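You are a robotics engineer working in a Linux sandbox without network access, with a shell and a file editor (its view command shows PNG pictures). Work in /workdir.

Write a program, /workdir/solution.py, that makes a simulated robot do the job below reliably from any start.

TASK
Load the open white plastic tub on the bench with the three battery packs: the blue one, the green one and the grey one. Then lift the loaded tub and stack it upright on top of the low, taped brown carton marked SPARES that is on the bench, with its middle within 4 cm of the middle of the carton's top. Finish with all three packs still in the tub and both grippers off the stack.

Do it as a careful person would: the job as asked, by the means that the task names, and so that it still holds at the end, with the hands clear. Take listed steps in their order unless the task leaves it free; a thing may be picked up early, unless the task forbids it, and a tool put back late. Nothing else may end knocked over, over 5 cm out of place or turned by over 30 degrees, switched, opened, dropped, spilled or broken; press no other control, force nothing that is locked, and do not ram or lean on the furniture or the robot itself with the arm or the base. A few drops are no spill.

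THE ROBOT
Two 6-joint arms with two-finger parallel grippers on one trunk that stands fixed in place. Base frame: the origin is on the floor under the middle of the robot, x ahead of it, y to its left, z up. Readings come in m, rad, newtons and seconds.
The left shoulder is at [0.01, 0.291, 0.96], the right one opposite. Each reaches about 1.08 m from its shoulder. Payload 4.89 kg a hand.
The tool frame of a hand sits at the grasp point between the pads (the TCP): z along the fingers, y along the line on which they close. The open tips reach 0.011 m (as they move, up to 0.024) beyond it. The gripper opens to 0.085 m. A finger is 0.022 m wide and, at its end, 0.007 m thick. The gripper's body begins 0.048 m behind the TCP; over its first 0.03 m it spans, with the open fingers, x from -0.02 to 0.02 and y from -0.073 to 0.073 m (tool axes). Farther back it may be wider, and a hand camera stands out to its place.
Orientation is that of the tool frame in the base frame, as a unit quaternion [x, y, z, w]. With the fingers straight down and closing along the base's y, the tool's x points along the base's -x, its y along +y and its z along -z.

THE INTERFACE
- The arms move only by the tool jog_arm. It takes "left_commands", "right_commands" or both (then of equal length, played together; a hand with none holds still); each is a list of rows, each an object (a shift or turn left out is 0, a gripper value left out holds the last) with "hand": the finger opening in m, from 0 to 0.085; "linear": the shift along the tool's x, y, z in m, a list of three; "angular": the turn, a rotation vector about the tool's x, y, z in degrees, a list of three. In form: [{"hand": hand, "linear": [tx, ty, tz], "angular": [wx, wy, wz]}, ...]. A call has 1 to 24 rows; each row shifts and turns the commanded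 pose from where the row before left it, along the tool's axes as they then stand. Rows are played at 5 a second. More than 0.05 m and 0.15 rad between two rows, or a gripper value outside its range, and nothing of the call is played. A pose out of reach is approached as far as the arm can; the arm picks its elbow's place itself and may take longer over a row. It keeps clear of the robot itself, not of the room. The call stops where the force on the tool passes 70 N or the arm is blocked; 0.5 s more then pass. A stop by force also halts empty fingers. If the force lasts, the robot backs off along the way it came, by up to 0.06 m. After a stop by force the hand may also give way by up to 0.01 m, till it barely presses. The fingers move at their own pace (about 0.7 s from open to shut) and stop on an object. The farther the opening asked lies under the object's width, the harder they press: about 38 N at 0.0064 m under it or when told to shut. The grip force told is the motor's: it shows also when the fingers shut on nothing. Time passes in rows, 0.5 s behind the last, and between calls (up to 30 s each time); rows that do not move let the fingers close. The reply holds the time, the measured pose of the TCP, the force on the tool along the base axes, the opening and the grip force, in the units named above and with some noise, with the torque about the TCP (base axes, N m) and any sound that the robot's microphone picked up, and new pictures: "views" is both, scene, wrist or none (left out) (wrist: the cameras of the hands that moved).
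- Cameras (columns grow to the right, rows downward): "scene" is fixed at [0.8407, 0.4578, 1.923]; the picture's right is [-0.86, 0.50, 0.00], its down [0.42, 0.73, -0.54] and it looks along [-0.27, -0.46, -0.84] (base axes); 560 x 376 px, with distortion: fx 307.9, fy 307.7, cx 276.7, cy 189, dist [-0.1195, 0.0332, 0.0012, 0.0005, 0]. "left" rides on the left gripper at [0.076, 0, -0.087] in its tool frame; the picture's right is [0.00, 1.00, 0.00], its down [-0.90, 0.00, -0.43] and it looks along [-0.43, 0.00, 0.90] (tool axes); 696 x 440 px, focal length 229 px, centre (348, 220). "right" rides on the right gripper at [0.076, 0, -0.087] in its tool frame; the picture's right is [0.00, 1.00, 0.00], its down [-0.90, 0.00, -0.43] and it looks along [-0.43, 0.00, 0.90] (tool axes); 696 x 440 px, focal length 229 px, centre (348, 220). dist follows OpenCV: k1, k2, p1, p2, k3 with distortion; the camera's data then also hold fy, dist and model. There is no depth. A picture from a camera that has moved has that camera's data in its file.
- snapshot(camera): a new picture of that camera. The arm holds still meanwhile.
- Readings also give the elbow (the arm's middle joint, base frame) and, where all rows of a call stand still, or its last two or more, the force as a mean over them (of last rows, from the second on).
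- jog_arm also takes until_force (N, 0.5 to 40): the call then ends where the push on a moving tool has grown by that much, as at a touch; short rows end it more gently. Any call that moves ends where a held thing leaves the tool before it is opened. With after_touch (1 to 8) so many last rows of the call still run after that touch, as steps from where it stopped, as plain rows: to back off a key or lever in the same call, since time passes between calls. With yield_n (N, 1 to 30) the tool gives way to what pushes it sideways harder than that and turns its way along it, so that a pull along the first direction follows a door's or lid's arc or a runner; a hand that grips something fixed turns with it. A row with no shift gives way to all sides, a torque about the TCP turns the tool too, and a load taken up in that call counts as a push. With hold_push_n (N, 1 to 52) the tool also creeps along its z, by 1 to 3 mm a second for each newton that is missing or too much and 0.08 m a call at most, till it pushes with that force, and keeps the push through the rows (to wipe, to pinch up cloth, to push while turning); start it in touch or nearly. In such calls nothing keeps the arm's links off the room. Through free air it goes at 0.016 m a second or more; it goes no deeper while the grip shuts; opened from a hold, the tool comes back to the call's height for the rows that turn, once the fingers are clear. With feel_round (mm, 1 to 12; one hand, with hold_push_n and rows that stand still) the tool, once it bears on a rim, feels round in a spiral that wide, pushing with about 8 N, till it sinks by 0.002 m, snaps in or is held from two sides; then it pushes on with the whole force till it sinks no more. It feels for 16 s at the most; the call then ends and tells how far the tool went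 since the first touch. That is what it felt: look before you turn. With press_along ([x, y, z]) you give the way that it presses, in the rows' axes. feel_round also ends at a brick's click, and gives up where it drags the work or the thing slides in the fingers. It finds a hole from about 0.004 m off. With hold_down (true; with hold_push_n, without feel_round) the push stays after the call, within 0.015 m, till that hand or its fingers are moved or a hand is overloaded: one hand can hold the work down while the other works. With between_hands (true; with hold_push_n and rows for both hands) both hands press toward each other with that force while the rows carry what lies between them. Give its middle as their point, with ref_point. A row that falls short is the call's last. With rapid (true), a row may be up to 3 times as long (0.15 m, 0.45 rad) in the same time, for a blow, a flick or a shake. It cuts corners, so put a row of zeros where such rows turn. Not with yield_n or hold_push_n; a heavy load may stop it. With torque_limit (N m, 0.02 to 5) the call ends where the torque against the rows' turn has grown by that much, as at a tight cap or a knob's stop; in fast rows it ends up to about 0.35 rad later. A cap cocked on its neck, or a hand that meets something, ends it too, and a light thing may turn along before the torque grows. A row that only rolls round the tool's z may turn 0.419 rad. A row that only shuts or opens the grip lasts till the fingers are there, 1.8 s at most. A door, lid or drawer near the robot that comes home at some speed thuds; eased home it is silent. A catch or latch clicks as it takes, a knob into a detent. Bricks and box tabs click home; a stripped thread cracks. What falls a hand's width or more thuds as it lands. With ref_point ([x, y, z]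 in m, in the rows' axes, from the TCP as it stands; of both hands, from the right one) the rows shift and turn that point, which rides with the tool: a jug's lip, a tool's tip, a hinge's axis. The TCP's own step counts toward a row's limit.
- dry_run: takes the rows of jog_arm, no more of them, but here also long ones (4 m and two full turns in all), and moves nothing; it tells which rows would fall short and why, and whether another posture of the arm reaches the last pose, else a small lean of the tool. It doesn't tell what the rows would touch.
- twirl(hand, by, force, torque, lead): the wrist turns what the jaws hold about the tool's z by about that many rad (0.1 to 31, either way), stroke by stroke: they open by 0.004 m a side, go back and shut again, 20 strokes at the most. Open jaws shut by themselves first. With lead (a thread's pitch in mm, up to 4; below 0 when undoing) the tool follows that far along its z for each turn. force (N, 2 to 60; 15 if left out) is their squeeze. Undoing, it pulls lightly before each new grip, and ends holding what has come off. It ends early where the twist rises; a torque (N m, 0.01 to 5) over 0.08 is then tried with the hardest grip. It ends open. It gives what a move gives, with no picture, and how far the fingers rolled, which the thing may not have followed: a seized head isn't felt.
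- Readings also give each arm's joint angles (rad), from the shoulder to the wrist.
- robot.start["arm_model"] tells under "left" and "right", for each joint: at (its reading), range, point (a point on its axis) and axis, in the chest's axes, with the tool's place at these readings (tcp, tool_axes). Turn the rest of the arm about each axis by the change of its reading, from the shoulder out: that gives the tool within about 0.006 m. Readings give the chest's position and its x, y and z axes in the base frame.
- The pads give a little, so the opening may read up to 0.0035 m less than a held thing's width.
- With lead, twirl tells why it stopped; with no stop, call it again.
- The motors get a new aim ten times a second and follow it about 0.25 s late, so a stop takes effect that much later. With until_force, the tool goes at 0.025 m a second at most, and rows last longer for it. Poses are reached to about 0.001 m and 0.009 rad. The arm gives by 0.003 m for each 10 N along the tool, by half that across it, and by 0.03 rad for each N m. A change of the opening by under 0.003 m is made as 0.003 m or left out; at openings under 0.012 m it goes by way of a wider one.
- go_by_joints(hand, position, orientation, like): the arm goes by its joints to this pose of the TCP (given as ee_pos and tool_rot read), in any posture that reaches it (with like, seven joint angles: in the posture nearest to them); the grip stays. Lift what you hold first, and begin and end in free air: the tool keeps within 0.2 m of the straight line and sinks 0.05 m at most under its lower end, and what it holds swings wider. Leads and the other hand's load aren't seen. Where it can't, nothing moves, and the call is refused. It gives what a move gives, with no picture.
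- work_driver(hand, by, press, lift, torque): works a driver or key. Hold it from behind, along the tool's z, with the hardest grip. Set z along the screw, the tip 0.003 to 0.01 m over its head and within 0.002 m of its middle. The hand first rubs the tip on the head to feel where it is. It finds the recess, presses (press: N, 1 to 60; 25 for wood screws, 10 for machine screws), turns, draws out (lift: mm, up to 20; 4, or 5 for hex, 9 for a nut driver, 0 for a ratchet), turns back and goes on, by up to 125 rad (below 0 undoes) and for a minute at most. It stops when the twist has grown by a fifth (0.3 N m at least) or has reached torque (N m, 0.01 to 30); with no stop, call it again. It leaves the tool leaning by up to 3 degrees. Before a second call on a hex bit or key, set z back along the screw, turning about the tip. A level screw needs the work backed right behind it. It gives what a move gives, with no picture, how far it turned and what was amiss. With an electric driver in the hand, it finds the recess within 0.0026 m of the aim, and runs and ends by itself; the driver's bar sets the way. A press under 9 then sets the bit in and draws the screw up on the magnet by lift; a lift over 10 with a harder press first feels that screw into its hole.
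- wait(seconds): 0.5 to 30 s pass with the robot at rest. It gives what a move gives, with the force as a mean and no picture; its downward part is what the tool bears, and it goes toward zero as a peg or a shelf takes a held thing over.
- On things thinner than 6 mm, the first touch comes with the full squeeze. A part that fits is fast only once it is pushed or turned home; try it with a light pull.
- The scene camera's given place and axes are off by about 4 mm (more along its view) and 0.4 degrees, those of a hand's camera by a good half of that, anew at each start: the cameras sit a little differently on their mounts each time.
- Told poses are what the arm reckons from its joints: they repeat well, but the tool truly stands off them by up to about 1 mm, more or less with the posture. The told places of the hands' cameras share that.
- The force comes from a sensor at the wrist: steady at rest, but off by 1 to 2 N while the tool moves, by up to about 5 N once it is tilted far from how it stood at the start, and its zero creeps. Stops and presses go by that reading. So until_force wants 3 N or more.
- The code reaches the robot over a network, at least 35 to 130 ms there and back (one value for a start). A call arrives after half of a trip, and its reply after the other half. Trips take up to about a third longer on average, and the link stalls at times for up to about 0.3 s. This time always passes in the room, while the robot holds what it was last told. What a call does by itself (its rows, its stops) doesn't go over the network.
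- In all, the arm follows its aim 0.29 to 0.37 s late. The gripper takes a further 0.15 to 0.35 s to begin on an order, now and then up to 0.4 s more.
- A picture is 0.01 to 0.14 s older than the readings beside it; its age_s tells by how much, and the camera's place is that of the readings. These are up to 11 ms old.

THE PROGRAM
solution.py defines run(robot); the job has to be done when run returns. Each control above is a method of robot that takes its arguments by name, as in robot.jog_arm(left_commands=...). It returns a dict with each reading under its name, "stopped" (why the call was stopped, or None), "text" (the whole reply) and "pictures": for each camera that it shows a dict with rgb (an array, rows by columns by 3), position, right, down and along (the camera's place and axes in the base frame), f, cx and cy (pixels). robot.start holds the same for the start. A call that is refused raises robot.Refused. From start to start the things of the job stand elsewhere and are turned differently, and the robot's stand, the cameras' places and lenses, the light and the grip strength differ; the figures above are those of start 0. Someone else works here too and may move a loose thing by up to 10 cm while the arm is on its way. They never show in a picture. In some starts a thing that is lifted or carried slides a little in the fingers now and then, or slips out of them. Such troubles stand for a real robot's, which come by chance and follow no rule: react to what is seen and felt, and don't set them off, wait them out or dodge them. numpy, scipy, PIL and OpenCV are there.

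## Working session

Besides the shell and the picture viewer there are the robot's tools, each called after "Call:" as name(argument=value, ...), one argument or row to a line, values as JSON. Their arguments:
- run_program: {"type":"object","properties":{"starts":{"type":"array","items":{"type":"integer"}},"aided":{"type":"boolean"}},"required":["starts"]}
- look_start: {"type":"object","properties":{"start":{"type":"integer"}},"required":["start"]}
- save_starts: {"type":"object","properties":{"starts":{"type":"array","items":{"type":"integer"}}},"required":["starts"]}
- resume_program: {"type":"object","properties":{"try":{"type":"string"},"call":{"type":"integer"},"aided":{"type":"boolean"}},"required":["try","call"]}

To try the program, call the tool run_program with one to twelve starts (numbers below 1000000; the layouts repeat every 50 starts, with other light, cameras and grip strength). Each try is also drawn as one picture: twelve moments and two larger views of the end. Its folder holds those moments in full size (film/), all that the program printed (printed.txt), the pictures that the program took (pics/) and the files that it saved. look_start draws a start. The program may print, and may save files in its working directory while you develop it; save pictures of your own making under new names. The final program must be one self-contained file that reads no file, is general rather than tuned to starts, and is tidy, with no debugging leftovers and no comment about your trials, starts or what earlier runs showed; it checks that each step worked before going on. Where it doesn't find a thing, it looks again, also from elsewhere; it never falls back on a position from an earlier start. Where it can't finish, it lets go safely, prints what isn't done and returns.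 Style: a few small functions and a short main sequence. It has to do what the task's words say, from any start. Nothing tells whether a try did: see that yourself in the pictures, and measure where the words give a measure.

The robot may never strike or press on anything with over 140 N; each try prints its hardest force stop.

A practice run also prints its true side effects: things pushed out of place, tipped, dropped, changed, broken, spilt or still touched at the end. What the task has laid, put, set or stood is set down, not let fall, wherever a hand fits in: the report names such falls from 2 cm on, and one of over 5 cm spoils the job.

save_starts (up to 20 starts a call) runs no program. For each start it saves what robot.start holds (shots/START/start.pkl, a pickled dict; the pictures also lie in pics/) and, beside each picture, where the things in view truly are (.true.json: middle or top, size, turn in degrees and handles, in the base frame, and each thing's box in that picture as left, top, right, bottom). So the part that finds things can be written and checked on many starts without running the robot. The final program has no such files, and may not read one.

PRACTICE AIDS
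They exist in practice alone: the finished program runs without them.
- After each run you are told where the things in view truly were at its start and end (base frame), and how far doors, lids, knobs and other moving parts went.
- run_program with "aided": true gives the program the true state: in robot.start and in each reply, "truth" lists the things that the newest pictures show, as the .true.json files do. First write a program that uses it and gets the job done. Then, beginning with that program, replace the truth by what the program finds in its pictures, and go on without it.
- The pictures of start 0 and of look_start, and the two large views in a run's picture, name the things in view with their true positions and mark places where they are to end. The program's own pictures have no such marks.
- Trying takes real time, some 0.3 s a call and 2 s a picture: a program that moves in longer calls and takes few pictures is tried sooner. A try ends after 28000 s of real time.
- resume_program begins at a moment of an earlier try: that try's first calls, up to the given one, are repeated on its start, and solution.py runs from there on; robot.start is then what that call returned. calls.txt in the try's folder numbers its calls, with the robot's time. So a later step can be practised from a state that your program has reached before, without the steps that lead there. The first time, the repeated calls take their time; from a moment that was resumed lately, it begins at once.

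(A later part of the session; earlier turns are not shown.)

```bash
cd /workdir && sed -n 330,805p solution.py; python3 -m pyflakes solution.py 2>&1 | head; awk 'length>120{print FILENAME": "FNR": "length}' solution.py
```

```text
EDGE_ROOM = 0.05                              # least way from the bench's edge to a wall that is lifted high
ROUNDS = 20                                   # how often the bench is looked over at most
WEIGHINGS = 4                                 # how many readings make up a weight
SEARCHES = 3                                  # how often a missing pack is searched for


class Setback(Exception):
    """A step did not work out, so the bench has to be looked over again."""


def expect(outcome, trouble):
    if not outcome:
        raise Setback(trouble)
    return outcome


def tool_axes(yaw):
    """Fingers down, with the camera looking along yaw."""
    return turned(yaw) @ np.diag([-1.0, 1, -1])


class Arm:
    def __init__(self, robot, side):
        self.robot, self.side, self.cast = robot, side, None
        self.base = np.add(robot.start["chest position"], robot.start["arm_model"][side]["point"][0])
        self.outward = np.sign(self.base[1])
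        self.read(robot.start)

    def read(self, reply):
        self.position = np.array(reply[self.side + "_ee_pos"])
        self.axes = Rotation.from_quat(reply[self.side + "_tool_rot"]).as_matrix()
        self.yaw = np.arctan2(-self.axes[1, 0], -self.axes[0, 0])
        self.opening = reply[self.side + "_opening"]

    def spare_reach(self, xy, z):
        """How much farther out the arm could hold the downward tool at this height."""
        level = np.sqrt(STRETCH ** 2 - (z + 0.242 - self.base[2]) ** 2)
        return np.hypot(level + 0.1, 0.133) - np.linalg.norm(xy - self.base[:2])

    def nearest(self, xy, z):
        """The point itself, or the nearest one in reach at its height."""
        inward = self.base[:2] - xy
        return np.append(xy + inward / np.linalg.norm(inward) * max(0, -self.spare_reach(xy, z)), z)

    def roll(self, xy, yaw):
        """The last joint's angle for this yaw of the tool."""
        dx, dy = xy - self.base[:2]
        return wrap(yaw - np.arctan2(dy, dx) - self.outward * np.arcsin(0.133 / np.hypot(dx, dy)))

    def rows(self, xy, z, yaw, speed):
        """A straight way to the pose, bent inward where it would leave the arm's reach."""
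        rolled = self.roll(xy, yaw) - self.roll(self.position[:2], self.yaw)
        turn, shift = rolled + wrap(yaw - self.yaw - rolled), np.append(xy, z) - self.position
        count = int(max(np.linalg.norm(shift) * 5 / speed, abs(turn) / 0.13)) + 1
        rows, point, axes = [], self.position, self.axes
        for part in np.linspace(0, 1, count + 1)[1:]:
            aim = self.position + part * shift
            next_point, next_axes = self.nearest(aim[:2], aim[2]), tool_axes(self.yaw + part * turn)
            rows.append({"linear": (axes.T @ (next_point - point)).tolist(),
                         "angular": Rotation.from_matrix(axes.T @ next_axes).as_rotvec(degrees=True).tolist()})
            point, axes = next_point, next_axes
        return rows

    def play(self, rows, **options):
        """Play the rows; tells why they were stopped, if they were."""
        for first in range(0, len(rows), 24):
            try:
                reply = self.robot.jog_arm(**{self.side + "_commands": rows[first:first + 24]}, **options)
            except self.robot.Refused as refusal:
                raise Setback(f"a move was refused: {refusal}") from refusal
            self.read(reply)
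            if reply["stopped"]:
                return reply["stopped"]
        return None

    def go(self, xy, z, yaw, speed=0.15):
        """Move through free air."""
        stopped = self.play(self.rows(xy, z, yaw, speed))
        if stopped:
            raise Setback(stopped)

    def feel(self, xy, z, yaw):
        """Move slowly, ending at a touch; tells how far above the goal the tool stays."""
        self.play(self.rows(xy, z, yaw, 0.05), until_force=5)
        return self.position[2] - z

    def rise(self, z):
        if z > self.position[2] + 0.002:
            self.go(self.position[:2], z, self.yaw, speed=0.1)

    def grip(self, opening):
        self.play([{"hand": float(np.clip(opening, 0, 0.085))}])

    def holds(self):
        """Whether the shut fingers have anything between them."""
        self.grip(0)
        return self.opening > WALL / 2

    def weigh(self):
        """Rise a little, so that the sensor's play always lies the same way, and tell the load on the tool."""
        self.rise(self.position[2] + 0.022)
        return -self.robot.wait(seconds=0.5)[self.side + "_mean force"][2]

    def look(self):
        picture = self.robot.snapshot(camera=self.side)["pictures"][self.side]
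        view = View(picture, hand_hulls(self.position, self.axes, self.opening))
        if self.cast is None:
            self.cast = colour_cast(view)
        view.channels -= self.cast
        return view

    def park(self):
        spot = np.array([0.45, 0.55 * self.outward])
        if np.linalg.norm(self.position[:2] - spot) > 0.01:
            self.rise(HIGH)
            self.go(spot, HIGH, 0, speed=0.2)


def park(arms, but=None):
    for arm in arms:
        if arm is not but:
            arm.park()


# ---------------------------------------------------------------- planning

@dataclass
class Scene:
    tub: Box = None
    carton: Box = None
    bare: np.ndarray = None                           # map of the bare bench
    loose: dict = field(default_factory=dict)         # packs on the bench, by colour
    taken: set = field(default_factory=set)           # colours of the packs that have been gripped
    loaded: list = field(default_factory=list)        # colours of the packs let go in the tub
    mistaken: list = field(default_factory=list)      # what proved from nearby not to be a pack
    hindered: list = field(default_factory=list)      # place and span of grips that met something
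    searches: int = 0                                 # searches in a row for a missing pack
    set_down: bool = False                            # whether the tub's last move ended as planned

    def search_again(self, trouble):
        self.searches, self.mistaken = self.searches + 1, []
        raise Setback(trouble)

    @property
    def edge(self):
        """The x of the bench's front edge."""
        return AREA[0] + CELL * np.argmax(self.bare.sum(0) > 25)


def span(pack, yaw):
    """The pack's width between fingers that stand at this yaw."""
    return pack.size[1] if abs(np.cos(yaw - pack.yaw)) > 0.7 else pack.size[0]


def hand_points(opening):
    """Points on the underside of the hand, in the tool frame."""
    fingers = lattice((-0.011, 0.011), np.array([-1, 1]) * (opening / 2 + 0.014), (0.022,))
    links = lattice((-0.018, 0.018), np.linspace(-0.073, 0.073, 5), (-0.018,))
    mount = lattice((-0.055, 0.04, 0.097), (-0.016, 0.016), (-0.083,))
    body = lattice((-0.036, 0.036), (-0.03, 0.03), (-0.1,))
    return np.vstack([fingers, links, mount, body])


def clearance(arm, pack, yaw, obstacles):
    """The least room round the hand on its way down to the pack."""
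    hand = hand_points(span(pack, yaw) + 0.016) @ tool_axes(yaw).T
    points = np.vstack([hand + arm.nearest(pack.xy, pack.top + up) for up in (PACK_GRIP, 0.08, 0.16)])
    return min(np.where(points[:, 2] < thing.top + 0.008, thing.gap(points), 1).min()
               + (0.01 if thing.size in PACK_RESTS else 0) for thing in obstacles)


def carry_height(pack, tub):
    """Tool height at which a held pack passes well over the tub's rim."""
    return tub.top + pack.size[2] + PACK_GRIP + 0.025


def pack_plans(arms, scene, tub, margin=0.0):
    """For each pack that can be loaded with the tub there: the merit, the arm and its yaw."""
    plans = {}
    for (colour, pack), arm in itertools.product(scene.loose.items(), arms):
        if min(arm.spare_reach(pack.xy, pack.top + 0.02),
               arm.spare_reach(tub.xy, carry_height(pack, tub)) - 0.005 - margin) < 0:
            continue
        obstacles = [tub, scene.carton] + [other for other in scene.loose.values() if other is not pack]
        for yaw in pack.yaw + np.arange(4) * np.pi / 2:
            roll, room = abs(arm.roll(pack.xy, yaw)), clearance(arm, pack, yaw, obstacles)
            tried = any(np.linalg.norm(xy - pack.xy) < 0.012 and width == span(pack, yaw)
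                        for xy, width in scene.hindered)
            merit = min(room, 0.04) - 0.002 * roll - 2 * span(pack, yaw)
            if roll < 2.9 and room > 0.012 + margin and not tried and merit > plans.get(colour, [-np.inf])[0]:
                plans[colour] = merit, arm, yaw
    return plans


def wall_point(tub, wall):
    """The middle of the long wall on this side (+1 or -1)."""
    return tub.xy + wall * tub.across * (TUB[1] - WALL) / 2


def tub_plan(arms, tub, goals, least_x=0.0):
    """The best way to take the tub to one of these goals: arm, wall, tool yaw and goal; or None."""
    plans = []
    for arm, wall, flip, goal in itertools.product(arms, (-1, 1), (0, np.pi), goals):
        spare = min(arm.spare_reach(wall_point(box, wall), box.top + 0.035) for box in (tub, goal))
        roll = max(abs(arm.roll(wall_point(box, wall), box.yaw + flip)) for box in (tub, goal))
        if spare > 0 and roll < 2.6 and wall_point(tub, wall)[0] > least_x:
            merit = min(spare, 0.03) - 0.002 * roll - 0.01 * abs(goal.yaw - tub.yaw)
            plans.append((merit, arm, wall, tub.yaw + flip, goal))
    return max(plans, key=lambda plan: plan[0])[1:] if plans else None


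def stack_plan(arms, scene, tub, edge_room):
    """A plan that takes the tub onto the carton. A tub that slips swings toward the gripped wall,
    so that wall has to stand well inside the bench's edge."""
    goals = [replace(scene.carton, foot=scene.carton.top, yaw=tub.yaw + turn, size=TUB)
             for turn in np.radians(range(-90, 91, 30))]
    return tub_plan(arms, tub, goals, least_x=scene.edge + edge_room)


def shift_costs(scene, moves):
    """For each move of the tub (x, y, yaw): its length, plus a toll for what isn't bare bench on its way."""
    tub, cells = scene.tub, grid(AREA, BENCH, CELL)
    toll = np.where(scene.bare | (tub.gap(cells) < 0.012), 0, 10).astype(np.float32)
    for thing in (scene.carton, *scene.loose.values()):
        toll[thing.gap(cells) < 0.008] = 1000
    sole, tolls = lattice(np.linspace(-0.5, 0.5, 17), np.linspace(-0.5, 0.5, 7), (0,)) * TUB, []
    for part in np.linspace(0.2, 1, 5):
        turns = Rotation.from_euler("z", tub.yaw + part * moves[:, 2:]).as_matrix()
        points = (sole @ turns.transpose(0, 2, 1))[..., :2] + tub.xy + part * moves[:, None, :2]
        places = ((points - AREA[::2]) / CELL).astype(np.float32)
        tolls.append(cv2.remap(toll, places, None, cv2.INTER_NEAREST, borderValue=10).mean(1))
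    return np.linalg.norm(moves * (1, 1, 0.08), axis=1) + np.max(tolls, 0)


def shift_plan(arms, scene):
    """A plan that takes the tub over bare bench to a near place from which the job can go on; or None."""
    def use(tub):
        """The share of what is due that can be done with the tub there."""
        if scene.loose:
            return len(pack_plans(arms, scene, tub, margin=0.012)) / len(scene.loose)
        return stack_plan(arms, scene, replace(tub, foot=BENCH + 0.02), EDGE_ROOM + 0.012) is not None

    moves = lattice(np.arange(-0.21, 0.22, 0.015), np.arange(-0.3, 0.31, 0.015), np.radians(range(-90, 91, 15)))
    costs, best, most = shift_costs(scene, moves), None, -0.6
    for cost, (dx, dy, turn) in zip(np.sort(costs), moves[np.argsort(costs)]):
        if 0.4 - cost < most:
            break
        goal = replace(scene.tub, x=scene.tub.x + dx, y=scene.tub.y + dy, yaw=scene.tub.yaw + turn)
        share = use(goal)
        if share and 0.4 * share - cost > most and (plan := tub_plan(arms, scene.tub, [goal])):
            best, most = plan, 0.4 * share - cost
    return best


# ---------------------------------------------------------------- looking

def look_round(arms, thorough):
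    """Pictures of the bench with one arm after the other, from more sides if thorough."""
    spots = [(0.61, 0.12, 0), (0.67, 0.38, 0), (0.70, 0.22, np.pi / 2), (0.72, 0.3, -2.0)]
    views = []
    for arm in arms:
        park(arms, but=arm)
        arm.rise(HIGH)
        arm.grip(0.085)
        for x, y, yaw in spots[:4 if thorough else 2]:
            arm.go(np.array([x, y * arm.outward]), HIGH, yaw * arm.outward, speed=0.2)
            views.append(arm.look())
    return views


def survey(arms, scene, thorough):
    """Find the tub, the carton and the packs that are not loaded yet. Repeated searches heed fainter signs."""
    def takeable(pack):
        return (any(arm.spare_reach(pack.xy, pack.top + 0.02) > 0 for arm in arms)
                and all(thing.gap(pack.xy) > 0 for thing in scene.mistaken))

    views = look_round(arms, thorough)
    tub = find(views, "white", [TUB], 0.3, feet=(BENCH, BENCH + CARTON[2]), guess=scene.tub)
    scene.tub = expect(tub, "the tub is not to be seen upright")
    views = [view.without(tub) for view in views]
    carton = find(views, "brown", [CARTON], 0.5, guess=scene.carton)
    scene.carton = expect(carton, "the carton is not to be seen")
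    views = [view.without(carton) for view in views]
    scene.bare, scene.loose = bare_bench(views), {}
    least = 0.5 ** max(scene.searches, 1)
    for colour in COLOURS:
        if colour not in scene.loaded and (pack := find(views, colour, PACK_RESTS, least, possible=takeable)):
            scene.loose[colour] = pack
            views = [view.without(pack) for view in views]


def confirm(view, thing, colour, least=0.35, slack=0.02):
    """The thing's place as this close view shows it; None if it doesn't show near its place."""
    area = around(thing, max(thing.size[:2]) / 2 + 0.12)
    seen = find([view], colour, [thing.size], least, (thing.foot,), area, guess=thing)
    if seen and (np.linalg.norm(seen.xy - thing.xy) > slack or abs(seen.yaw - thing.yaw) > 0.2):
        raise Setback(f"the {colour} thing has moved")
    return seen


# ---------------------------------------------------------------- the job

@contextmanager
def gripped(arm, name, width, height):
    """Grip a thing and let it go at the end. After a setback it is first taken back, at this height."""
    spot, yaw = arm.position, arm.yaw
    try:
        expect(arm.holds() and abs(arm.opening - width) < 0.005, f"the {name} is not in the fingers")
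        yield
    except Setback:
        if np.linalg.norm(arm.position[:2] - spot[:2]) > 0.01 and arm.holds():
            if not arm.play(arm.rows(arm.position[:2], height, arm.yaw, 0.1)):
                arm.play(arm.rows(spot[:2], height, yaw, 0.1))
        if arm.position[2] > spot[2] + 0.005 and arm.holds():
            arm.feel(arm.position[:2], spot[2] - 0.003, arm.yaw)
        raise
    finally:
        arm.grip(max(width + 0.01, 0.035))


def reach_pack(arm, scene, colour, yaw):
    """Bring the open fingers round the pack, checking its place on the way."""
    pack = scene.loose[colour]
    offset = yaw - pack.yaw
    arm.rise(scene.tub.top + 0.06)
    arm.grip(span(pack, yaw) + 0.016)
    arm.go(pack.xy, scene.tub.top + 0.06, yaw, speed=0.2)
    pack = confirm(arm.look().without(scene.tub), pack, colour, least=0.55)
    if not pack:
        scene.mistaken.append(scene.loose[colour])
    expect(pack, f"that was not the {colour} pack")
    expect(arm.feel(pack.xy, pack.top + 0.045, pack.yaw + offset) < 0.004, "something is in the way of the hand")
    pack = expect(confirm(arm.look().without(scene.tub), pack, colour, slack=0.012), f"the {colour} pack is gone")
    arm.go(pack.xy, pack.top + 0.035, pack.yaw + offset)
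    if arm.feel(pack.xy, pack.top + PACK_GRIP, pack.yaw + offset) > 0.004:
        scene.hindered.append((pack.xy, span(pack, yaw)))
        raise Setback(f"the fingers do not get round the {colour} pack")
    return pack


def load_pack(arm, scene, colour, yaw):
    """Take the pack, lower it crosswise into the tub as far as the hand fits, and let it go."""
    pack, tub = reach_pack(arm, scene, colour, yaw), scene.tub
    height = carry_height(pack, tub)
    cross = min((-np.pi / 2, np.pi / 2), key=lambda turn: abs(arm.roll(tub.xy, tub.yaw + turn)))
    with gripped(arm, f"{colour} pack", span(pack, yaw), height):
        scene.taken, scene.searches = scene.taken | {colour}, 0
        arm.rise(height)
        arm.go(tub.xy, height, tub.yaw + cross)
        held = Box(*arm.position[:2], height - PACK_GRIP - pack.size[2], arm.yaw + pack.yaw - yaw, pack.size)
        tub = expect(confirm(arm.look().without(held), tub, "white"), "the tub is gone")
        arm.go(tub.xy, height, tub.yaw + cross)
        short = arm.feel(tub.xy + tub.along * SLOTS[len(scene.loaded)], tub.top - DEEPEST, tub.yaw + cross)
        expect(short < 0.04 and arm.holds(), f"the {colour} pack did not go down into the tub")
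    scene.tub, scene.hindered = tub, []
    scene.loaded.append(colour)
    del scene.loose[colour]
    arm.rise(tub.top + 0.06)


def reach_wall(arm, tub, wall, yaw):
    """Bring the open fingers round the tub's wall; tells the load on the empty hand."""
    offset = yaw - tub.yaw
    arm.rise(HIGH)
    arm.grip(0.04)
    arm.go(wall_point(tub, wall), HIGH, yaw, speed=0.2)
    tub = expect(confirm(arm.look(), tub, "white"), "the tub is gone")
    arm.go(wall_point(tub, wall), tub.top + 0.03, tub.yaw + offset)
    tare = np.mean([arm.weigh() for _ in range(WEIGHINGS)])
    arm.go(wall_point(tub, wall), tub.top + 0.03, tub.yaw + offset)
    expect(arm.feel(wall_point(tub, wall), tub.top - WALL_GRIP, tub.yaw + offset) < 0.004,
           "the fingers do not get round the tub's wall")
    return tare


def weigh_tub(arm, tare):
    weight = arm.weigh() - tare
    expect(weight > TUB_WEIGHT / 2, "the tub does not hang in the fingers")
    return weight


def count_packs(arm, scene, tare):
    """Lift the tub in steps and make sure by its weight that it holds all the packs."""
    weight = np.mean([weigh_tub(arm, tare) for _ in range(WEIGHINGS)])
    packs = round((weight - TUB_WEIGHT) / PACK_WEIGHT)
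    if packs < len(scene.loaded):
        scene.loaded = []
    if packs < len(COLOURS):
        scene.search_again(f"the tub weighs as if it held {packs} of the packs")
    scene.loaded = list(COLOURS)


def move_tub(arms, scene, plan):
    """Carry the tub by a long wall and set it down at the plan's goal."""
    arm, wall, yaw, goal = expect(plan, "no arm can take the tub to where it is needed")
    park(arms, but=arm)
    tare = reach_wall(arm, scene.tub, wall, yaw)
    xy, z, yaw = wall_point(goal, wall), goal.top - WALL_GRIP, goal.yaw + yaw - scene.tub.yaw
    stacking = goal.foot > BENCH
    clear, scene.set_down = 0.05 if stacking else 0.025, False
    with gripped(arm, "tub's wall", WALL, z + clear):
        if stacking:
            count_packs(arm, scene, tare)
        else:
            weigh_tub(arm, tare)
        arm.rise(z + clear)
        arm.go(xy, z + clear, yaw, speed=0.1)
        if stacking:
            inside, ring = colours_at([arm.look().without(replace(goal, foot=goal.foot + clear))], scene.carton)
            expect(colour_share("brown", inside).mean() > colour_share("brown", ring).mean() + 0.25,
                   "the carton is not under the tub")
        expect(arm.feel(xy, z - 0.012, yaw) > 0.003, "the tub did not come to stand")
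    scene.tub, scene.set_down = goal, True
    arm.rise(goal.top + 0.05)


def load_tub(arms, scene):
    """Load the packs that can be, after moving the tub nearer if none can."""
    if not pack_plans(arms, scene, scene.tub):
        plan = shift_plan(arms, scene)
        if not plan:
            scene.hindered = []
        move_tub(arms, scene, plan)
    while plans := pack_plans(arms, scene, scene.tub):
        colour = max(plans, key=lambda colour: plans[colour][0])
        _, arm, yaw = plans[colour]
        park(arms, but=arm)
        load_pack(arm, scene, colour, yaw)


def stack_tub(arms, scene):
    """Stack the tub, or first move it to a better place for that if it needs one and there is one."""
    if len(scene.taken) < len(COLOURS):
        scene.search_again("a pack is not to be seen")
    plan = stack_plan(arms, scene, scene.tub, EDGE_ROOM)
    if not plan and scene.tub.foot == BENCH:
        plan = shift_plan(arms, scene)
    move_tub(arms, scene, plan or stack_plan(arms, scene, scene.tub, -np.inf))


def stacked(scene):
    """Whether the tub was set down and is seen to stand on the middle of the carton."""
    return scene.set_down and scene.tub.foot > BENCH and np.linalg.norm(scene.tub.xy - scene.carton.xy) < 0.025


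def work(arms, scene):
    """Look, then do what is due, round by round; tells whether the job was seen to be done."""
    troubled = False
    for _ in range(ROUNDS):
        try:
            survey(arms, scene, thorough=troubled)
            troubled = False
            if scene.loose:
                load_tub(arms, scene)
            elif not stacked(scene):
                stack_tub(arms, scene)
            else:
                return True
        except Setback as setback:
            troubled = True
            print("Setback:", setback)
        if scene.searches > SEARCHES:
            break
    return False


def run(robot):
    arms, scene = [Arm(robot, "left"), Arm(robot, "right")], Scene()
    done = work(arms, scene)
    with suppress(Setback):
        park(arms)
    if done:
        print("Done: the loaded tub stands on the carton.")
    else:
        unsure = ", ".join(colour for colour in COLOURS if colour not in scene.loaded) or "none"
        print(f"Not done: the loaded tub was not seen on the carton. Packs not known to be in it: {unsure}.")
python3.13: No module named pyflakes
```

Call:
run_program(
  starts=[40,41,42,43,44,45,46,47,48,49],
  aided=false,
)

```text
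start 40: the program ran to its end; ended at 365 s after 172 calls; force stops 0; side effects: none; picture: runs/022_start40/film.png
truly, at the start (base frame, m): battery pack middle [0.582, 0.223, 0.927], turned -76.0 degrees; storage tub middle [0.706, 0.031, 1.0], turned -82.0 degrees; battery pack middle [0.767, 0.32, 0.927], turned -50.0 degrees; battery pack middle [0.692, 0.311, 0.927], turned -90.0 degrees; cardboard box middle [0.627, -0.367, 0.955], turned 176.0 degrees
truly, at the end (base frame, m): storage tub middle [0.628, -0.366, 1.109], turned -81.0 degrees; battery pack middle [0.637, -0.452, 1.041], turned 4.0 degrees; battery pack middle [0.633, -0.415, 1.041], turned -173.0 degrees; cardboard box middle [0.627, -0.367, 0.955], turned 176.0 degrees; vice jaw middle [0.561, 0.72, 0.97], slid to 0.0 (shut 0.0, open 0.08); vice screw bar middle [0.486, 0.72, 0.946], turned to 0.0 degrees (shut 0.0, open 200.0); sanding block middle [0.64, 0.51, 0.915], turned -85.0 degrees
truly, parts that move: servo horn turns from -70 (shut) to 70 (open) degrees: 22 at the start, 22 to 22 on the way, 22 at the end; servo tester switch slides from 0 (shut) to 10 (open) mm: 0 at the start, 0 to 0 on the way, 0 at the end; sweep key slides from 0 (shut) to 2 (open) mm: -0 at the start, -0 to -0 on the way, -0 at the end; servo dial turns from 0 (shut) to 120 (open) degrees: 0 at the start, 0 to 0 on the way, 0 at the end; voltage dial turns from 0 (shut) to 120 (open) degrees: 0 at the start, 0 to 0 on the way, 0 at the end; output key slides from 0 (shut) to 2 (open) mm: -0 at the start, -0 to -0 on the way, -0 at the end; vice jaw slides from 0 (shut) to 80 (open) mm: 0 at the start, 0 to 0 on the way, 0 at the end; vice screw bar turns from 0 (shut)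 to 200 (open) degrees: 0 at the start, 0 to 0 on the way, 0 at the end
Setback: the green pack did not go down into the tub
Setback: stopped in row 6 (left hand): the held thing left the tool; the commanded pose is now the measured one
Done: the loaded tub stands on the carton.

start 41: the program ran to its end; ended at 297 s after 151 calls; force stops 0; side effects: none; picture: runs/022_start41/film.png
truly, at the start (base frame, m): battery pack middle [0.594, 0.15, 0.927], turned -53.0 degrees; storage tub middle [0.581, -0.159, 1.0], turned 70.0 degrees; battery pack middle [0.617, 0.062, 0.927], turned 26.0 degrees; battery pack middle [0.649, 0.286, 0.927], turned -16.0 degrees; cardboard box middle [0.596, -0.527, 0.955], turned 4.0 degrees
truly, at the end (base frame, m): storage tub middle [0.599, -0.526, 1.11], turned 86.0 degrees; cardboard box middle [0.596, -0.527, 0.955], turned 4.0 degrees; vice jaw middle [0.511, 0.62, 0.97], slid to 0.0 (shut 0.0, open 0.08); sanding block middle [0.59, 0.41, 0.915], turned -85.0 degrees
truly, parts that move: servo horn turns from -70 (shut) to 70 (open) degrees: 22 at the start, 22 to 22 on the way, 22 at the end; sweep key slides from 0 (shut) to 2 (open) mm: -0 at the start, -0 to -0 on the way, -0 at the end; servo dial turns from 0 (shut) to 120 (open) degrees: 0 at the start, 0 to 0 on the way, 0 at the end; servo tester switch slides from 0 (shut) to 10 (open) mm: 0 at the start, 0 to 0 on the way, 0 at the end; vice jaw slides from 0 (shut) to 80 (open) mm: 0 at the start, 0 to 0 on the way, 0 at the end; voltage dial turns from 0 (shut) to 120 (open) degrees: 0 at the start, 0 to 0 on the way, 0 at the end; test key slides from 0 (shut) to 2 (open) mm: -0 at the start, -0 to -0 on the way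, -0 at the end; flux remover bottle trigger turns from 0 (shut) to 20 (open) degrees: -0 at the start, -0 to -0 on the way, -0 at the end
Done: the loaded tub stands on the carton.

start 42: the program ran to its end; ended at 301 s after 151 calls; force stops 0; side effects: none; picture: runs/022_start42/film.png
truly, at the start (base frame, m): battery pack middle [0.67, 0.134, 0.927], turned 139.0 degrees; storage tub middle [0.651, -0.041, 1.0], turned 98.0 degrees; battery pack middle [0.613, 0.252, 0.927], turned -49.0 degrees; battery pack middle [0.751, 0.379, 0.927], turned -169.0 degrees; cardboard box middle [0.67, -0.32, 0.955], turned -90.0 degrees
truly, at the end (base frame, m): battery pack middle [0.682, -0.249, 1.049], turned 86.0 degrees; storage tub middle [0.672, -0.322, 1.11], turned 83.0 degrees; battery pack middle [0.665, -0.369, 1.041], turned -5.0 degrees; battery pack middle [0.671, -0.326, 1.041], turned 173.0 degrees; cardboard box middle [0.67, -0.32, 0.955], turned -90.0 degrees; vice jaw middle [0.561, 0.72, 0.97], slid to 0.0 (shut 0.0, open 0.08); vice screw bar middle [0.486, 0.72, 0.946], turned to 0.0 degrees (shut 0.0, open 200.0); sanding block middle [0.64, 0.51, 0.915], turned -85.0 degrees
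truly, parts that move: servo horn turns from -70 (shut) to 70 (open) degrees: 22 at the start, 22 to 22 on the way, 22 at the end; servo tester switch slides from 0 (shut) to 10 (open) mm: 0 at the start, 0 to 0 on the way, 0 at the end; servo dial turns from 0 (shut) to 120 (open) degrees: 0 at the start, 0 to 0 on the way, 0 at the end; voltage dial turns from 0 (shut) to 120 (open) degrees: 0 at the start, 0 to 0 on the way, 0 at the end; sweep key slides from 0 (shut) to 2 (open) mm: -0 at the start, -0 to -0 on the way, -0 at the end; output key slides from 0 (shut) to 2 (open) mm: -0 at the start, -0 to -0 on the way, -0 at the end; vice jaw slides from 0 (shut) to 80 (open) mm: 0 at the start, 0 to 0 on the way, 0 at the end; vice screw bar turns from 0 (shut) to 200 (open) degrees: 0 at the start, 0 to 0 on the way, 0 at the end
Done: the loaded tub stands on the carton.

start 43: the program ran to its end; ended at 390 s after 181 calls; force stops 0; side effects: none; picture: runs/022_start43/film.png
truly, at the start (base frame, m): battery pack middle [0.658, 0.141, 0.927], turned 17.0 degrees; storage tub middle [0.682, -0.05, 1.0], turned 53.0 degrees; battery pack middle [0.772, 0.219, 0.927], turned -65.0 degrees; battery pack middle [0.625, 0.295, 0.927], turned 16.0 degrees; cardboard box middle [0.67, -0.42, 0.955], turned -90.0 degrees
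truly, at the end (base frame, m): storage tub middle [0.669, -0.424, 1.11], turned 53.0 degrees; cardboard box middle [0.67, -0.42, 0.955], turned -90.0 degrees; vice jaw middle [0.561, 0.62, 0.97], slid to 0.0 (shut 0.0, open 0.08); vice screw bar middle [0.486, 0.62, 0.946], turned to 0.0 degrees (shut 0.0, open 200.0); sanding block middle [0.64, 0.41, 0.915], turned -85.0 degrees
truly, parts that move: servo horn turns from -70 (shut) to 70 (open) degrees: 22 at the start, 22 to 22 on the way, 22 at the end; sweep key slides from 0 (shut) to 2 (open) mm: -0 at the start, -0 to -0 on the way, -0 at the end; servo dial turns from 0 (shut) to 120 (open) degrees: 0 at the start, 0 to 0 on the way, 0 at the end; servo tester switch slides from 0 (shut) to 10 (open) mm: 0 at the start, 0 to 0 on the way, 0 at the end; vice jaw slides from 0 (shut) to 80 (open) mm: 0 at the start, 0 to 0 on the way, 0 at the end; vice screw bar turns from 0 (shut) to 200 (open) degrees: 0 at the start, 0 to 0 on the way, 0 at the end; test key slides from 0 (shut) to 2 (open) mm: -0 at the start, -0 to -0 on the way, -0 at the end; flux remover bottle trigger turns from 0 (shut) to 20 (open) degrees: -0 at the start, -0 to -0 on the way, -0 at the end
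Setback: the blue thing has moved
Done: the loaded tub stands on the carton.

start 44: the program ran to its end; ended at 316 s after 151 calls; force stops 0; side effects: none; picture: runs/022_start44/film.png
truly, at the start (base frame, m): battery pack middle [0.587, 0.085, 0.927], turned 30.0 degrees; storage tub middle [0.645, -0.099, 1.0], turned -158.0 degrees; battery pack middle [0.623, 0.227, 0.927], turned 100.0 degrees; battery pack middle [0.78, 0.259, 0.927], turned -38.0 degrees; cardboard box middle [0.643, -0.485, 0.955], turned -3.0 degrees
truly, at the end (base frame, m): storage tub middle [0.645, -0.487, 1.109], turned -129.0 degrees; battery pack middle [0.621, -0.523, 1.041], turned -41.0 degrees; cardboard box middle [0.643, -0.485, 0.955], turned -3.0 degrees; vice jaw middle [0.561, 0.62, 0.97], slid to 0.0 (shut 0.0, open 0.08); vice screw bar middle [0.486, 0.62, 0.946], turned to 0.0 degrees (shut 0.0, open 200.0); sanding block middle [0.64, 0.41, 0.915], turned -85.0 degrees
truly, parts that move: servo horn turns from -70 (shut) to 70 (open) degrees: 22 at the start, 22 to 22 on the way, 22 at the end; sweep key slides from 0 (shut) to 2 (open) mm: -0 at the start, -0 to -0 on the way, -0 at the end; servo dial turns from 0 (shut) to 120 (open) degrees: 0 at the start, 0 to 0 on the way, 0 at the end; servo tester switch slides from 0 (shut) to 10 (open) mm: 0 at the start, 0 to 0 on the way, 0 at the end; vice jaw slides from 0 (shut) to 80 (open) mm: 0 at the start, 0 to 0 on the way, 0 at the end; vice screw bar turns from 0 (shut) to 200 (open) degrees: 0 at the start, 0 to 0 on the way, 0 at the end; test key slides from 0 (shut) to 2 (open) mm: -0 at the start, -0 to -0 on the way, -0 at the end; flux remover bottle trigger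 turns from 0 (shut) to 20 (open) degrees: -0 at the start, -0 to -0 on the way, -0 at the end
Done: the loaded tub stands on the carton.

start 45: the program ran to its end; ended at 325 s after 149 calls; force stops 0; side effects: none; picture: runs/022_start45/film.png
truly, at the start (base frame, m): battery pack middle [0.628, 0.279, 0.927], turned -82.0 degrees; storage tub middle [0.667, -0.023, 1.0], turned -92.0 degrees; battery pack middle [0.737, 0.311, 0.927], turned 36.0 degrees; battery pack middle [0.698, 0.204, 0.927], turned -94.0 degrees; cardboard box middle [0.639, -0.27, 0.955], turned 3.0 degrees
truly, at the end (base frame, m): storage tub middle [0.639, -0.272, 1.11], turned -92.0 degrees; cardboard box middle [0.639, -0.27, 0.955], turned 3.0 degrees; vice jaw middle [0.561, 0.72, 0.97], slid to 0.0 (shut 0.0, open 0.08); vice screw bar middle [0.486, 0.72, 0.946], turned to 0.0 degrees (shut 0.0, open 200.0); sanding block middle [0.64, 0.51, 0.915], turned -85.0 degrees
truly, parts that move: servo horn turns from -70 (shut) to 70 (open) degrees: 22 at the start, 22 to 22 on the way, 22 at the end; servo tester switch slides from 0 (shut) to 10 (open) mm: 0 at the start, 0 to 0 on the way, 0 at the end; sweep key slides from 0 (shut) to 2 (open) mm: -0 at the start, -0 to -0 on the way, -0 at the end; servo dial turns from 0 (shut) to 120 (open) degrees: 0 at the start, 0 to 0 on the way, 0 at the end; output key slides from 0 (shut) to 2 (open) mm: -0 at the start, -0 to -0 on the way, -0 at the end; voltage dial turns from 0 (shut) to 120 (open) degrees: 0 at the start, 0 to 0 on the way, 0 at the end; vice jaw slides from 0 (shut) to 80 (open) mm: 0 at the start, 0 to 0 on the way, 0 at the end; vice screw bar turns from 0 (shut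) to 200 (open) degrees: 0 at the start, 0 to 0 on the way, 0 at the end
Setback: stopped in row 11 (left hand): the held thing left the tool; the commanded pose is now the measured one
Done: the loaded tub stands on the carton.

start 46: the program ran to its end; ended at 385 s after 183 calls; force stops 0; side effects: none; picture: runs/022_start46/film.png
truly, at the start (base frame, m): battery pack middle [0.632, 0.331, 0.927], turned -64.0 degrees; storage tub middle [0.669, 0.003, 1.0], turned 50.0 degrees; battery pack middle [0.705, 0.296, 0.927], turned -70.0 degrees; battery pack middle [0.581, 0.223, 0.927], turned -72.0 degrees; cardboard box middle [0.668, -0.288, 0.955], turned 86.0 degrees
truly, at the end (base frame, m): storage tub middle [0.666, -0.287, 1.109], turned 50.0 degrees; cardboard box middle [0.668, -0.288, 0.955], turned 86.0 degrees; vice jaw middle [0.561, 0.67, 0.97], slid to 0.0 (shut 0.0, open 0.08); vice screw bar middle [0.486, 0.67, 0.946], turned to 0.0 degrees (shut 0.0, open 200.0); sanding block middle [0.64, 0.46, 0.915], turned -85.0 degrees
truly, parts that move: servo horn turns from -70 (shut) to 70 (open) degrees: 22 at the start, 22 to 22 on the way, 22 at the end; sweep key slides from 0 (shut) to 2 (open) mm: -0 at the start, -0 to -0 on the way, -0 at the end; servo tester switch slides from 0 (shut) to 10 (open) mm: 0 at the start, 0 to 0 on the way, 0 at the end; servo dial turns from 0 (shut) to 120 (open) degrees: 0 at the start, 0 to 0 on the way, 0 at the end; vice jaw slides from 0 (shut) to 80 (open) mm: 0 at the start, 0 to 0 on the way, 0 at the end; voltage dial turns from 0 (shut) to 120 (open) degrees: 0 at the start, 0 to 0 on the way, 0 at the end; vice screw bar turns from 0 (shut) to 200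 (open) degrees: 0 at the start, 0 to 0 on the way, 0 at the end; test key slides from 0 (shut) to 2 (open) mm: -0 at the start, -0 to -0 on the way, -0 at the end
Setback: stopped in row 9 (left hand): the held thing left the tool; the commanded pose is now the measured one
Setback: stopped in row 6 (left hand): the held thing left the tool; the commanded pose is now the measured one
Done: the loaded tub stands on the carton.

start 47: the program ran to its end; ended at 237 s after 115 calls; force stops 0; side effects: none; picture: runs/022_start47/film.png
truly, at the start (base frame, m): battery pack middle [0.581, 0.152, 0.927], turned 155.0 degrees; storage tub middle [0.658, -0.03, 1.0], turned -143.0 degrees; battery pack middle [0.718, 0.201, 0.927], turned -159.0 degrees; battery pack middle [0.6, 0.277, 0.927], turned -142.0 degrees; cardboard box middle [0.634, -0.396, 0.955], turned 179.0 degrees
truly, at the end (base frame, m): storage tub middle [0.632, -0.397, 1.11], turned -143.0 degrees; battery pack middle [0.598, -0.423, 1.041], turned 127.0 degrees; cardboard box middle [0.634, -0.396, 0.955], turned 179.0 degrees; vice jaw middle [0.561, 0.67, 0.97], slid to 0.0 (shut 0.0, open 0.08); vice screw bar middle [0.486, 0.67, 0.946], turned to 0.0 degrees (shut 0.0, open 200.0); sanding block middle [0.64, 0.46, 0.915], turned -85.0 degrees
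truly, parts that move: servo horn turns from -70 (shut) to 70 (open) degrees: 22 at the start, 22 to 22 on the way, 22 at the end; sweep key slides from 0 (shut) to 2 (open) mm: -0 at the start, -0 to -0 on the way, -0 at the end; servo dial turns from 0 (shut) to 120 (open) degrees: 0 at the start, 0 to 0 on the way, 0 at the end; vice jaw slides from 0 (shut) to 80 (open) mm: 0 at the start, 0 to 0 on the way, 0 at the end; servo tester switch slides from 0 (shut) to 10 (open) mm: 0 at the start, 0 to 0 on the way, 0 at the end; voltage dial turns from 0 (shut) to 120 (open) degrees: 0 at the start, 0 to 0 on the way, 0 at the end; vice screw bar turns from 0 (shut) to 200 (open) degrees: 0 at the start, 0 to 0 on the way, 0 at the end; test key slides from 0 (shut) to 2 (open) mm: -0 at the start, -0 to -0 on the way, -0 at the end
Done: the loaded tub stands on the carton.

start 48: the program ran to its end; ended at 240 s after 115 calls; force stops 0; side effects: none; picture: runs/022_start48/film.png
truly, at the start (base frame, m): battery pack middle [0.777, 0.365, 0.927], turned 41.0 degrees; storage tub middle [0.665, 0.008, 1.0], turned 16.0 degrees; battery pack middle [0.722, 0.161, 0.927], turned -154.0 degrees; battery pack middle [0.669, 0.306, 0.927], turned -112.0 degrees; cardboard box middle [0.651, -0.288, 0.955], turned -26.0 degrees
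truly, at the end (base frame, m): battery pack middle [0.653, -0.291, 1.041], turned -72.0 degrees; storage tub middle [0.652, -0.288, 1.11], turned 16.0 degrees; battery pack middle [0.611, -0.304, 1.041], turned 106.0 degrees; cardboard box middle [0.651, -0.288, 0.955], turned -26.0 degrees; vice jaw middle [0.561, 0.72, 0.97], slid to 0.0 (shut 0.0, open 0.08); vice screw bar middle [0.486, 0.72, 0.946], turned to 0.0 degrees (shut 0.0, open 200.0); sanding block middle [0.64, 0.51, 0.915], turned -85.0 degrees
truly, parts that move: servo horn turns from -70 (shut) to 70 (open) degrees: 22 at the start, 22 to 22 on the way, 22 at the end; servo tester switch slides from 0 (shut) to 10 (open) mm: 0 at the start, 0 to 0 on the way, 0 at the end; sweep key slides from 0 (shut) to 2 (open) mm: -0 at the start, -0 to -0 on the way, -0 at the end; servo dial turns from 0 (shut) to 120 (open) degrees: 0 at the start, 0 to 0 on the way, 0 at the end; output key slides from 0 (shut) to 2 (open) mm: -0 at the start, -0 to -0 on the way, -0 at the end; voltage dial turns from 0 (shut) to 120 (open) degrees: 0 at the start, 0 to 0 on the way, 0 at the end; vice jaw slides from 0 (shut) to 80 (open) mm: 0 at the start, 0 to 0 on the way, 0 at the end; vice screw bar turns from 0 (shut) to 200 (open) degrees: 0 at the start, 0 to 0 on the way, 0 at the end
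Done: the loaded tub stands on the carton.

start 49: the program ran to its end; ended at 318 s after 151 calls; force stops 0; side effects: none; picture: runs/022_start49/film.png
truly, at the start (base frame, m): battery pack middle [0.824, 0.303, 0.927], turned -5.0 degrees; storage tub middle [0.721, -0.075, 1.0], turned 142.0 degrees; battery pack middle [0.636, 0.222, 0.927], turned -84.0 degrees; battery pack middle [0.769, 0.13, 0.927], turned -120.0 degrees; cardboard box middle [0.713, -0.486, 0.955], turned -102.0 degrees
truly, at the end (base frame, m): storage tub middle [0.718, -0.484, 1.11], turned 97.0 degrees; cardboard box middle [0.713, -0.486, 0.955], turned -102.0 degrees; vice screw bar middle [0.536, 0.67, 0.946], turned to 0.0 degrees (shut 0.0, open 200.0); vice jaw middle [0.611, 0.67, 0.97], slid to 0.0 (shut 0.0, open 0.08); sanding block middle [0.69, 0.46, 0.915], turned -85.0 degrees
truly, parts that move: sweep key slides from 0 (shut) to 2 (open) mm: -0 at the start, -0 to -0 on the way, -0 at the end; vice jaw slides from 0 (shut) to 80 (open) mm: 0 at the start, 0 to 0 on the way, 0 at the end; servo dial turns from 0 (shut) to 120 (open) degrees: 0 at the start, 0 to 0 on the way, 0 at the end; servo horn turns from -70 (shut) to 70 (open) degrees: 22 at the start, 22 to 22 on the way, 22 at the end; vice screw bar turns from 0 (shut) to 200 (open) degrees: 0 at the start, 0 to 0 on the way, 0 at the end; servo tester switch slides from 0 (shut) to 10 (open) mm: 0 at the start, 0 to 0 on the way, 0 at the end; test key slides from 0 (shut) to 2 (open) mm: -0 at the start, -0 to -0 on the way, -0 at the end; output key slides from 0 (shut) to 2 (open) mm: -0 at the start, -0 to -0 on the way, -0 at the end
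Done: the loaded tub stands on the carton.
```

```bash
cd /workdir && for s in 40 41 42 43 44 45 46 47 48 49; do echo "== $s: $(ls runs/022_start$s | tr '\n' ' ')"; ls runs/022_start$s/pics | grep png | tail -6 | tr '\n' ' '; echo; done; ls runs/022_start40/film; tail -32 runs/022_start40/calls.txt | cut -c1-170
```

```text
== 40: calls.txt film film.png pics printed.txt solution.py 
161_right.png 185_right.png 193_left.png 195_left.png 200_right.png 202_right.png 
== 41: calls.txt film film.png pics printed.txt solution.py 
139_right.png 164_right.png 172_left.png 174_left.png 179_right.png 181_right.png 
== 42: calls.txt film film.png pics printed.txt solution.py 
138_right.png 163_right.png 171_left.png 174_left.png 178_right.png 180_right.png 
== 43: calls.txt film film.png pics printed.txt solution.py 
169_right.png 194_right.png 202_left.png 204_left.png 208_right.png 210_right.png 
== 44: calls.txt film film.png pics printed.txt solution.py 
138_right.png 164_right.png 171_left.png 174_left.png 178_right.png 180_right.png 
== 45: calls.txt film film.png pics printed.txt solution.py 
137_right.png 162_right.png 170_left.png 172_left.png 177_right.png 179_right.png 
== 46: calls.txt film film.png pics printed.txt solution.py 
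172_right.png 197_right.png 204_left.png 207_left.png 211_right.png 213_right.png 
== 47: calls.txt film film.png pics printed.txt solution.py 
096_right.png 122_right.png 130_left.png 132_left.png 137_right.png 139_right.png 
== 48: calls.txt film film.png pics printed.txt solution.py 
097_right.png 123_right.png 131_left.png 133_left.png 137_right.png 139_right.png 
== 49: calls.txt film film.png pics printed.txt solution.py 
138_right.png 164_right.png 172_left.png 174_left.png 178_right.png 180_right.png 
00_0s.png
01_18s.png
02_53s.png
03_74s.png
04_99s.png
05_120s.png
06_139s.png
07_183s.png
08_220s.png
09_272s.png
10_319s.png
11_365s.png
141 312.0 s jog_arm
142 313.0 s wait
143 314.3 s jog_arm
144 317.2 s jog_arm
145 318.7 s jog_arm
146 319.7 s jog_arm
147 320.8 s wait
148 321.9 s jog_arm
149 322.9 s wait
150 324.0 s jog_arm
151 325.1 s wait
152 326.1 s jog_arm
153 327.2 s wait
154 328.7 s jog_arm
155 333.4 s jog_arm
156 333.6 s snapshot
157 336.7 s jog_arm
158 338.2 s jog_arm
159 339.6 s jog_arm
160 342.5 s jog_arm
161 343.5 s jog_arm
162 347.5 s jog_arm
163 347.5 s snapshot
164 350.5 s jog_arm
165 350.6 s snapshot
166 352.7 s jog_arm
167 354.4 s jog_arm
168 357.6 s jog_arm
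169 357.7 s snapshot
170 359.8 s jog_arm
171 359.9 s snapshot
172 364.9 s jog_arm
```

View /workdir/runs/022_start40/film.png

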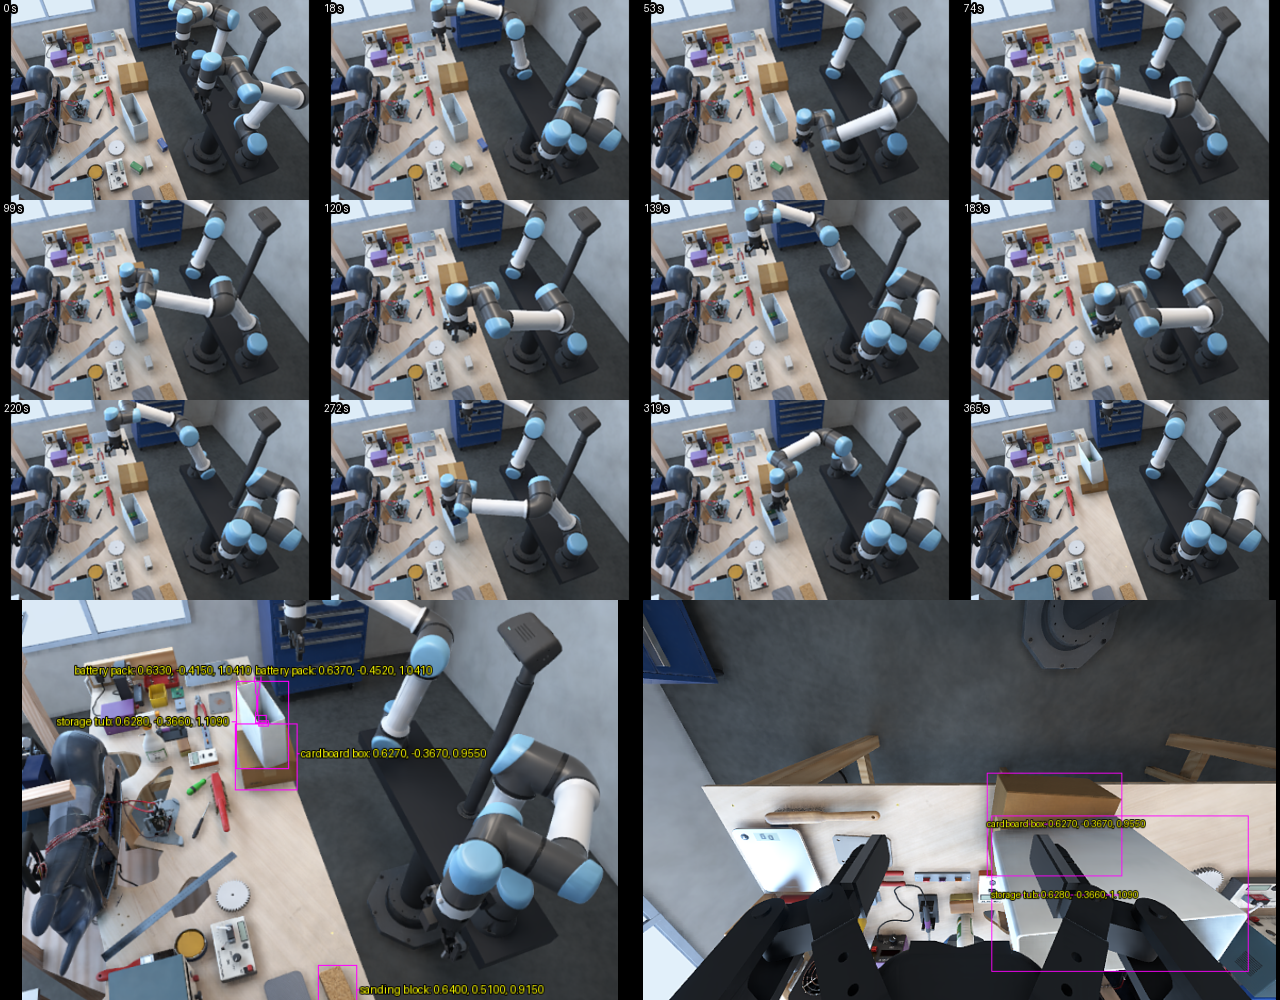

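```bash
cd /workdir && cat > dev/montage.py <<'E'
import sys, glob, numpy as np, cv2
from PIL import Image, ImageDraw
run, starts, out = sys.argv[1], sys.argv[2].split(','), sys.argv[3]
rows=[]
for s in starts:
    pics=sorted(glob.glob(f'runs/{run}_start{s}/pics/*.png'))
    row=[]
    for p in (pics[-6],pics[-5],pics[-1]):
        a=np.asarray(Image.open(p).convert('RGB')).astype(float)/255
        im=Image.fromarray((a**0.7*255).astype(np.uint8)).resize((522,330),Image.LANCZOS)
        ImageDraw.Draw(im).text((4,4),f'{s} {p.split("/")[-1]}',fill=(255,255,0))
        row.append(np.asarray(im))
    rows.append(np.hstack(row))
Image.fromarray(np.vstack(rows)).save(out)
E
python3 dev/montage.py 022 40,41,42,43,44 dev/m1.png; python3 dev/montage.py 022 45,46,47,48,49 dev/m2.png
```

```text
(no output)
```

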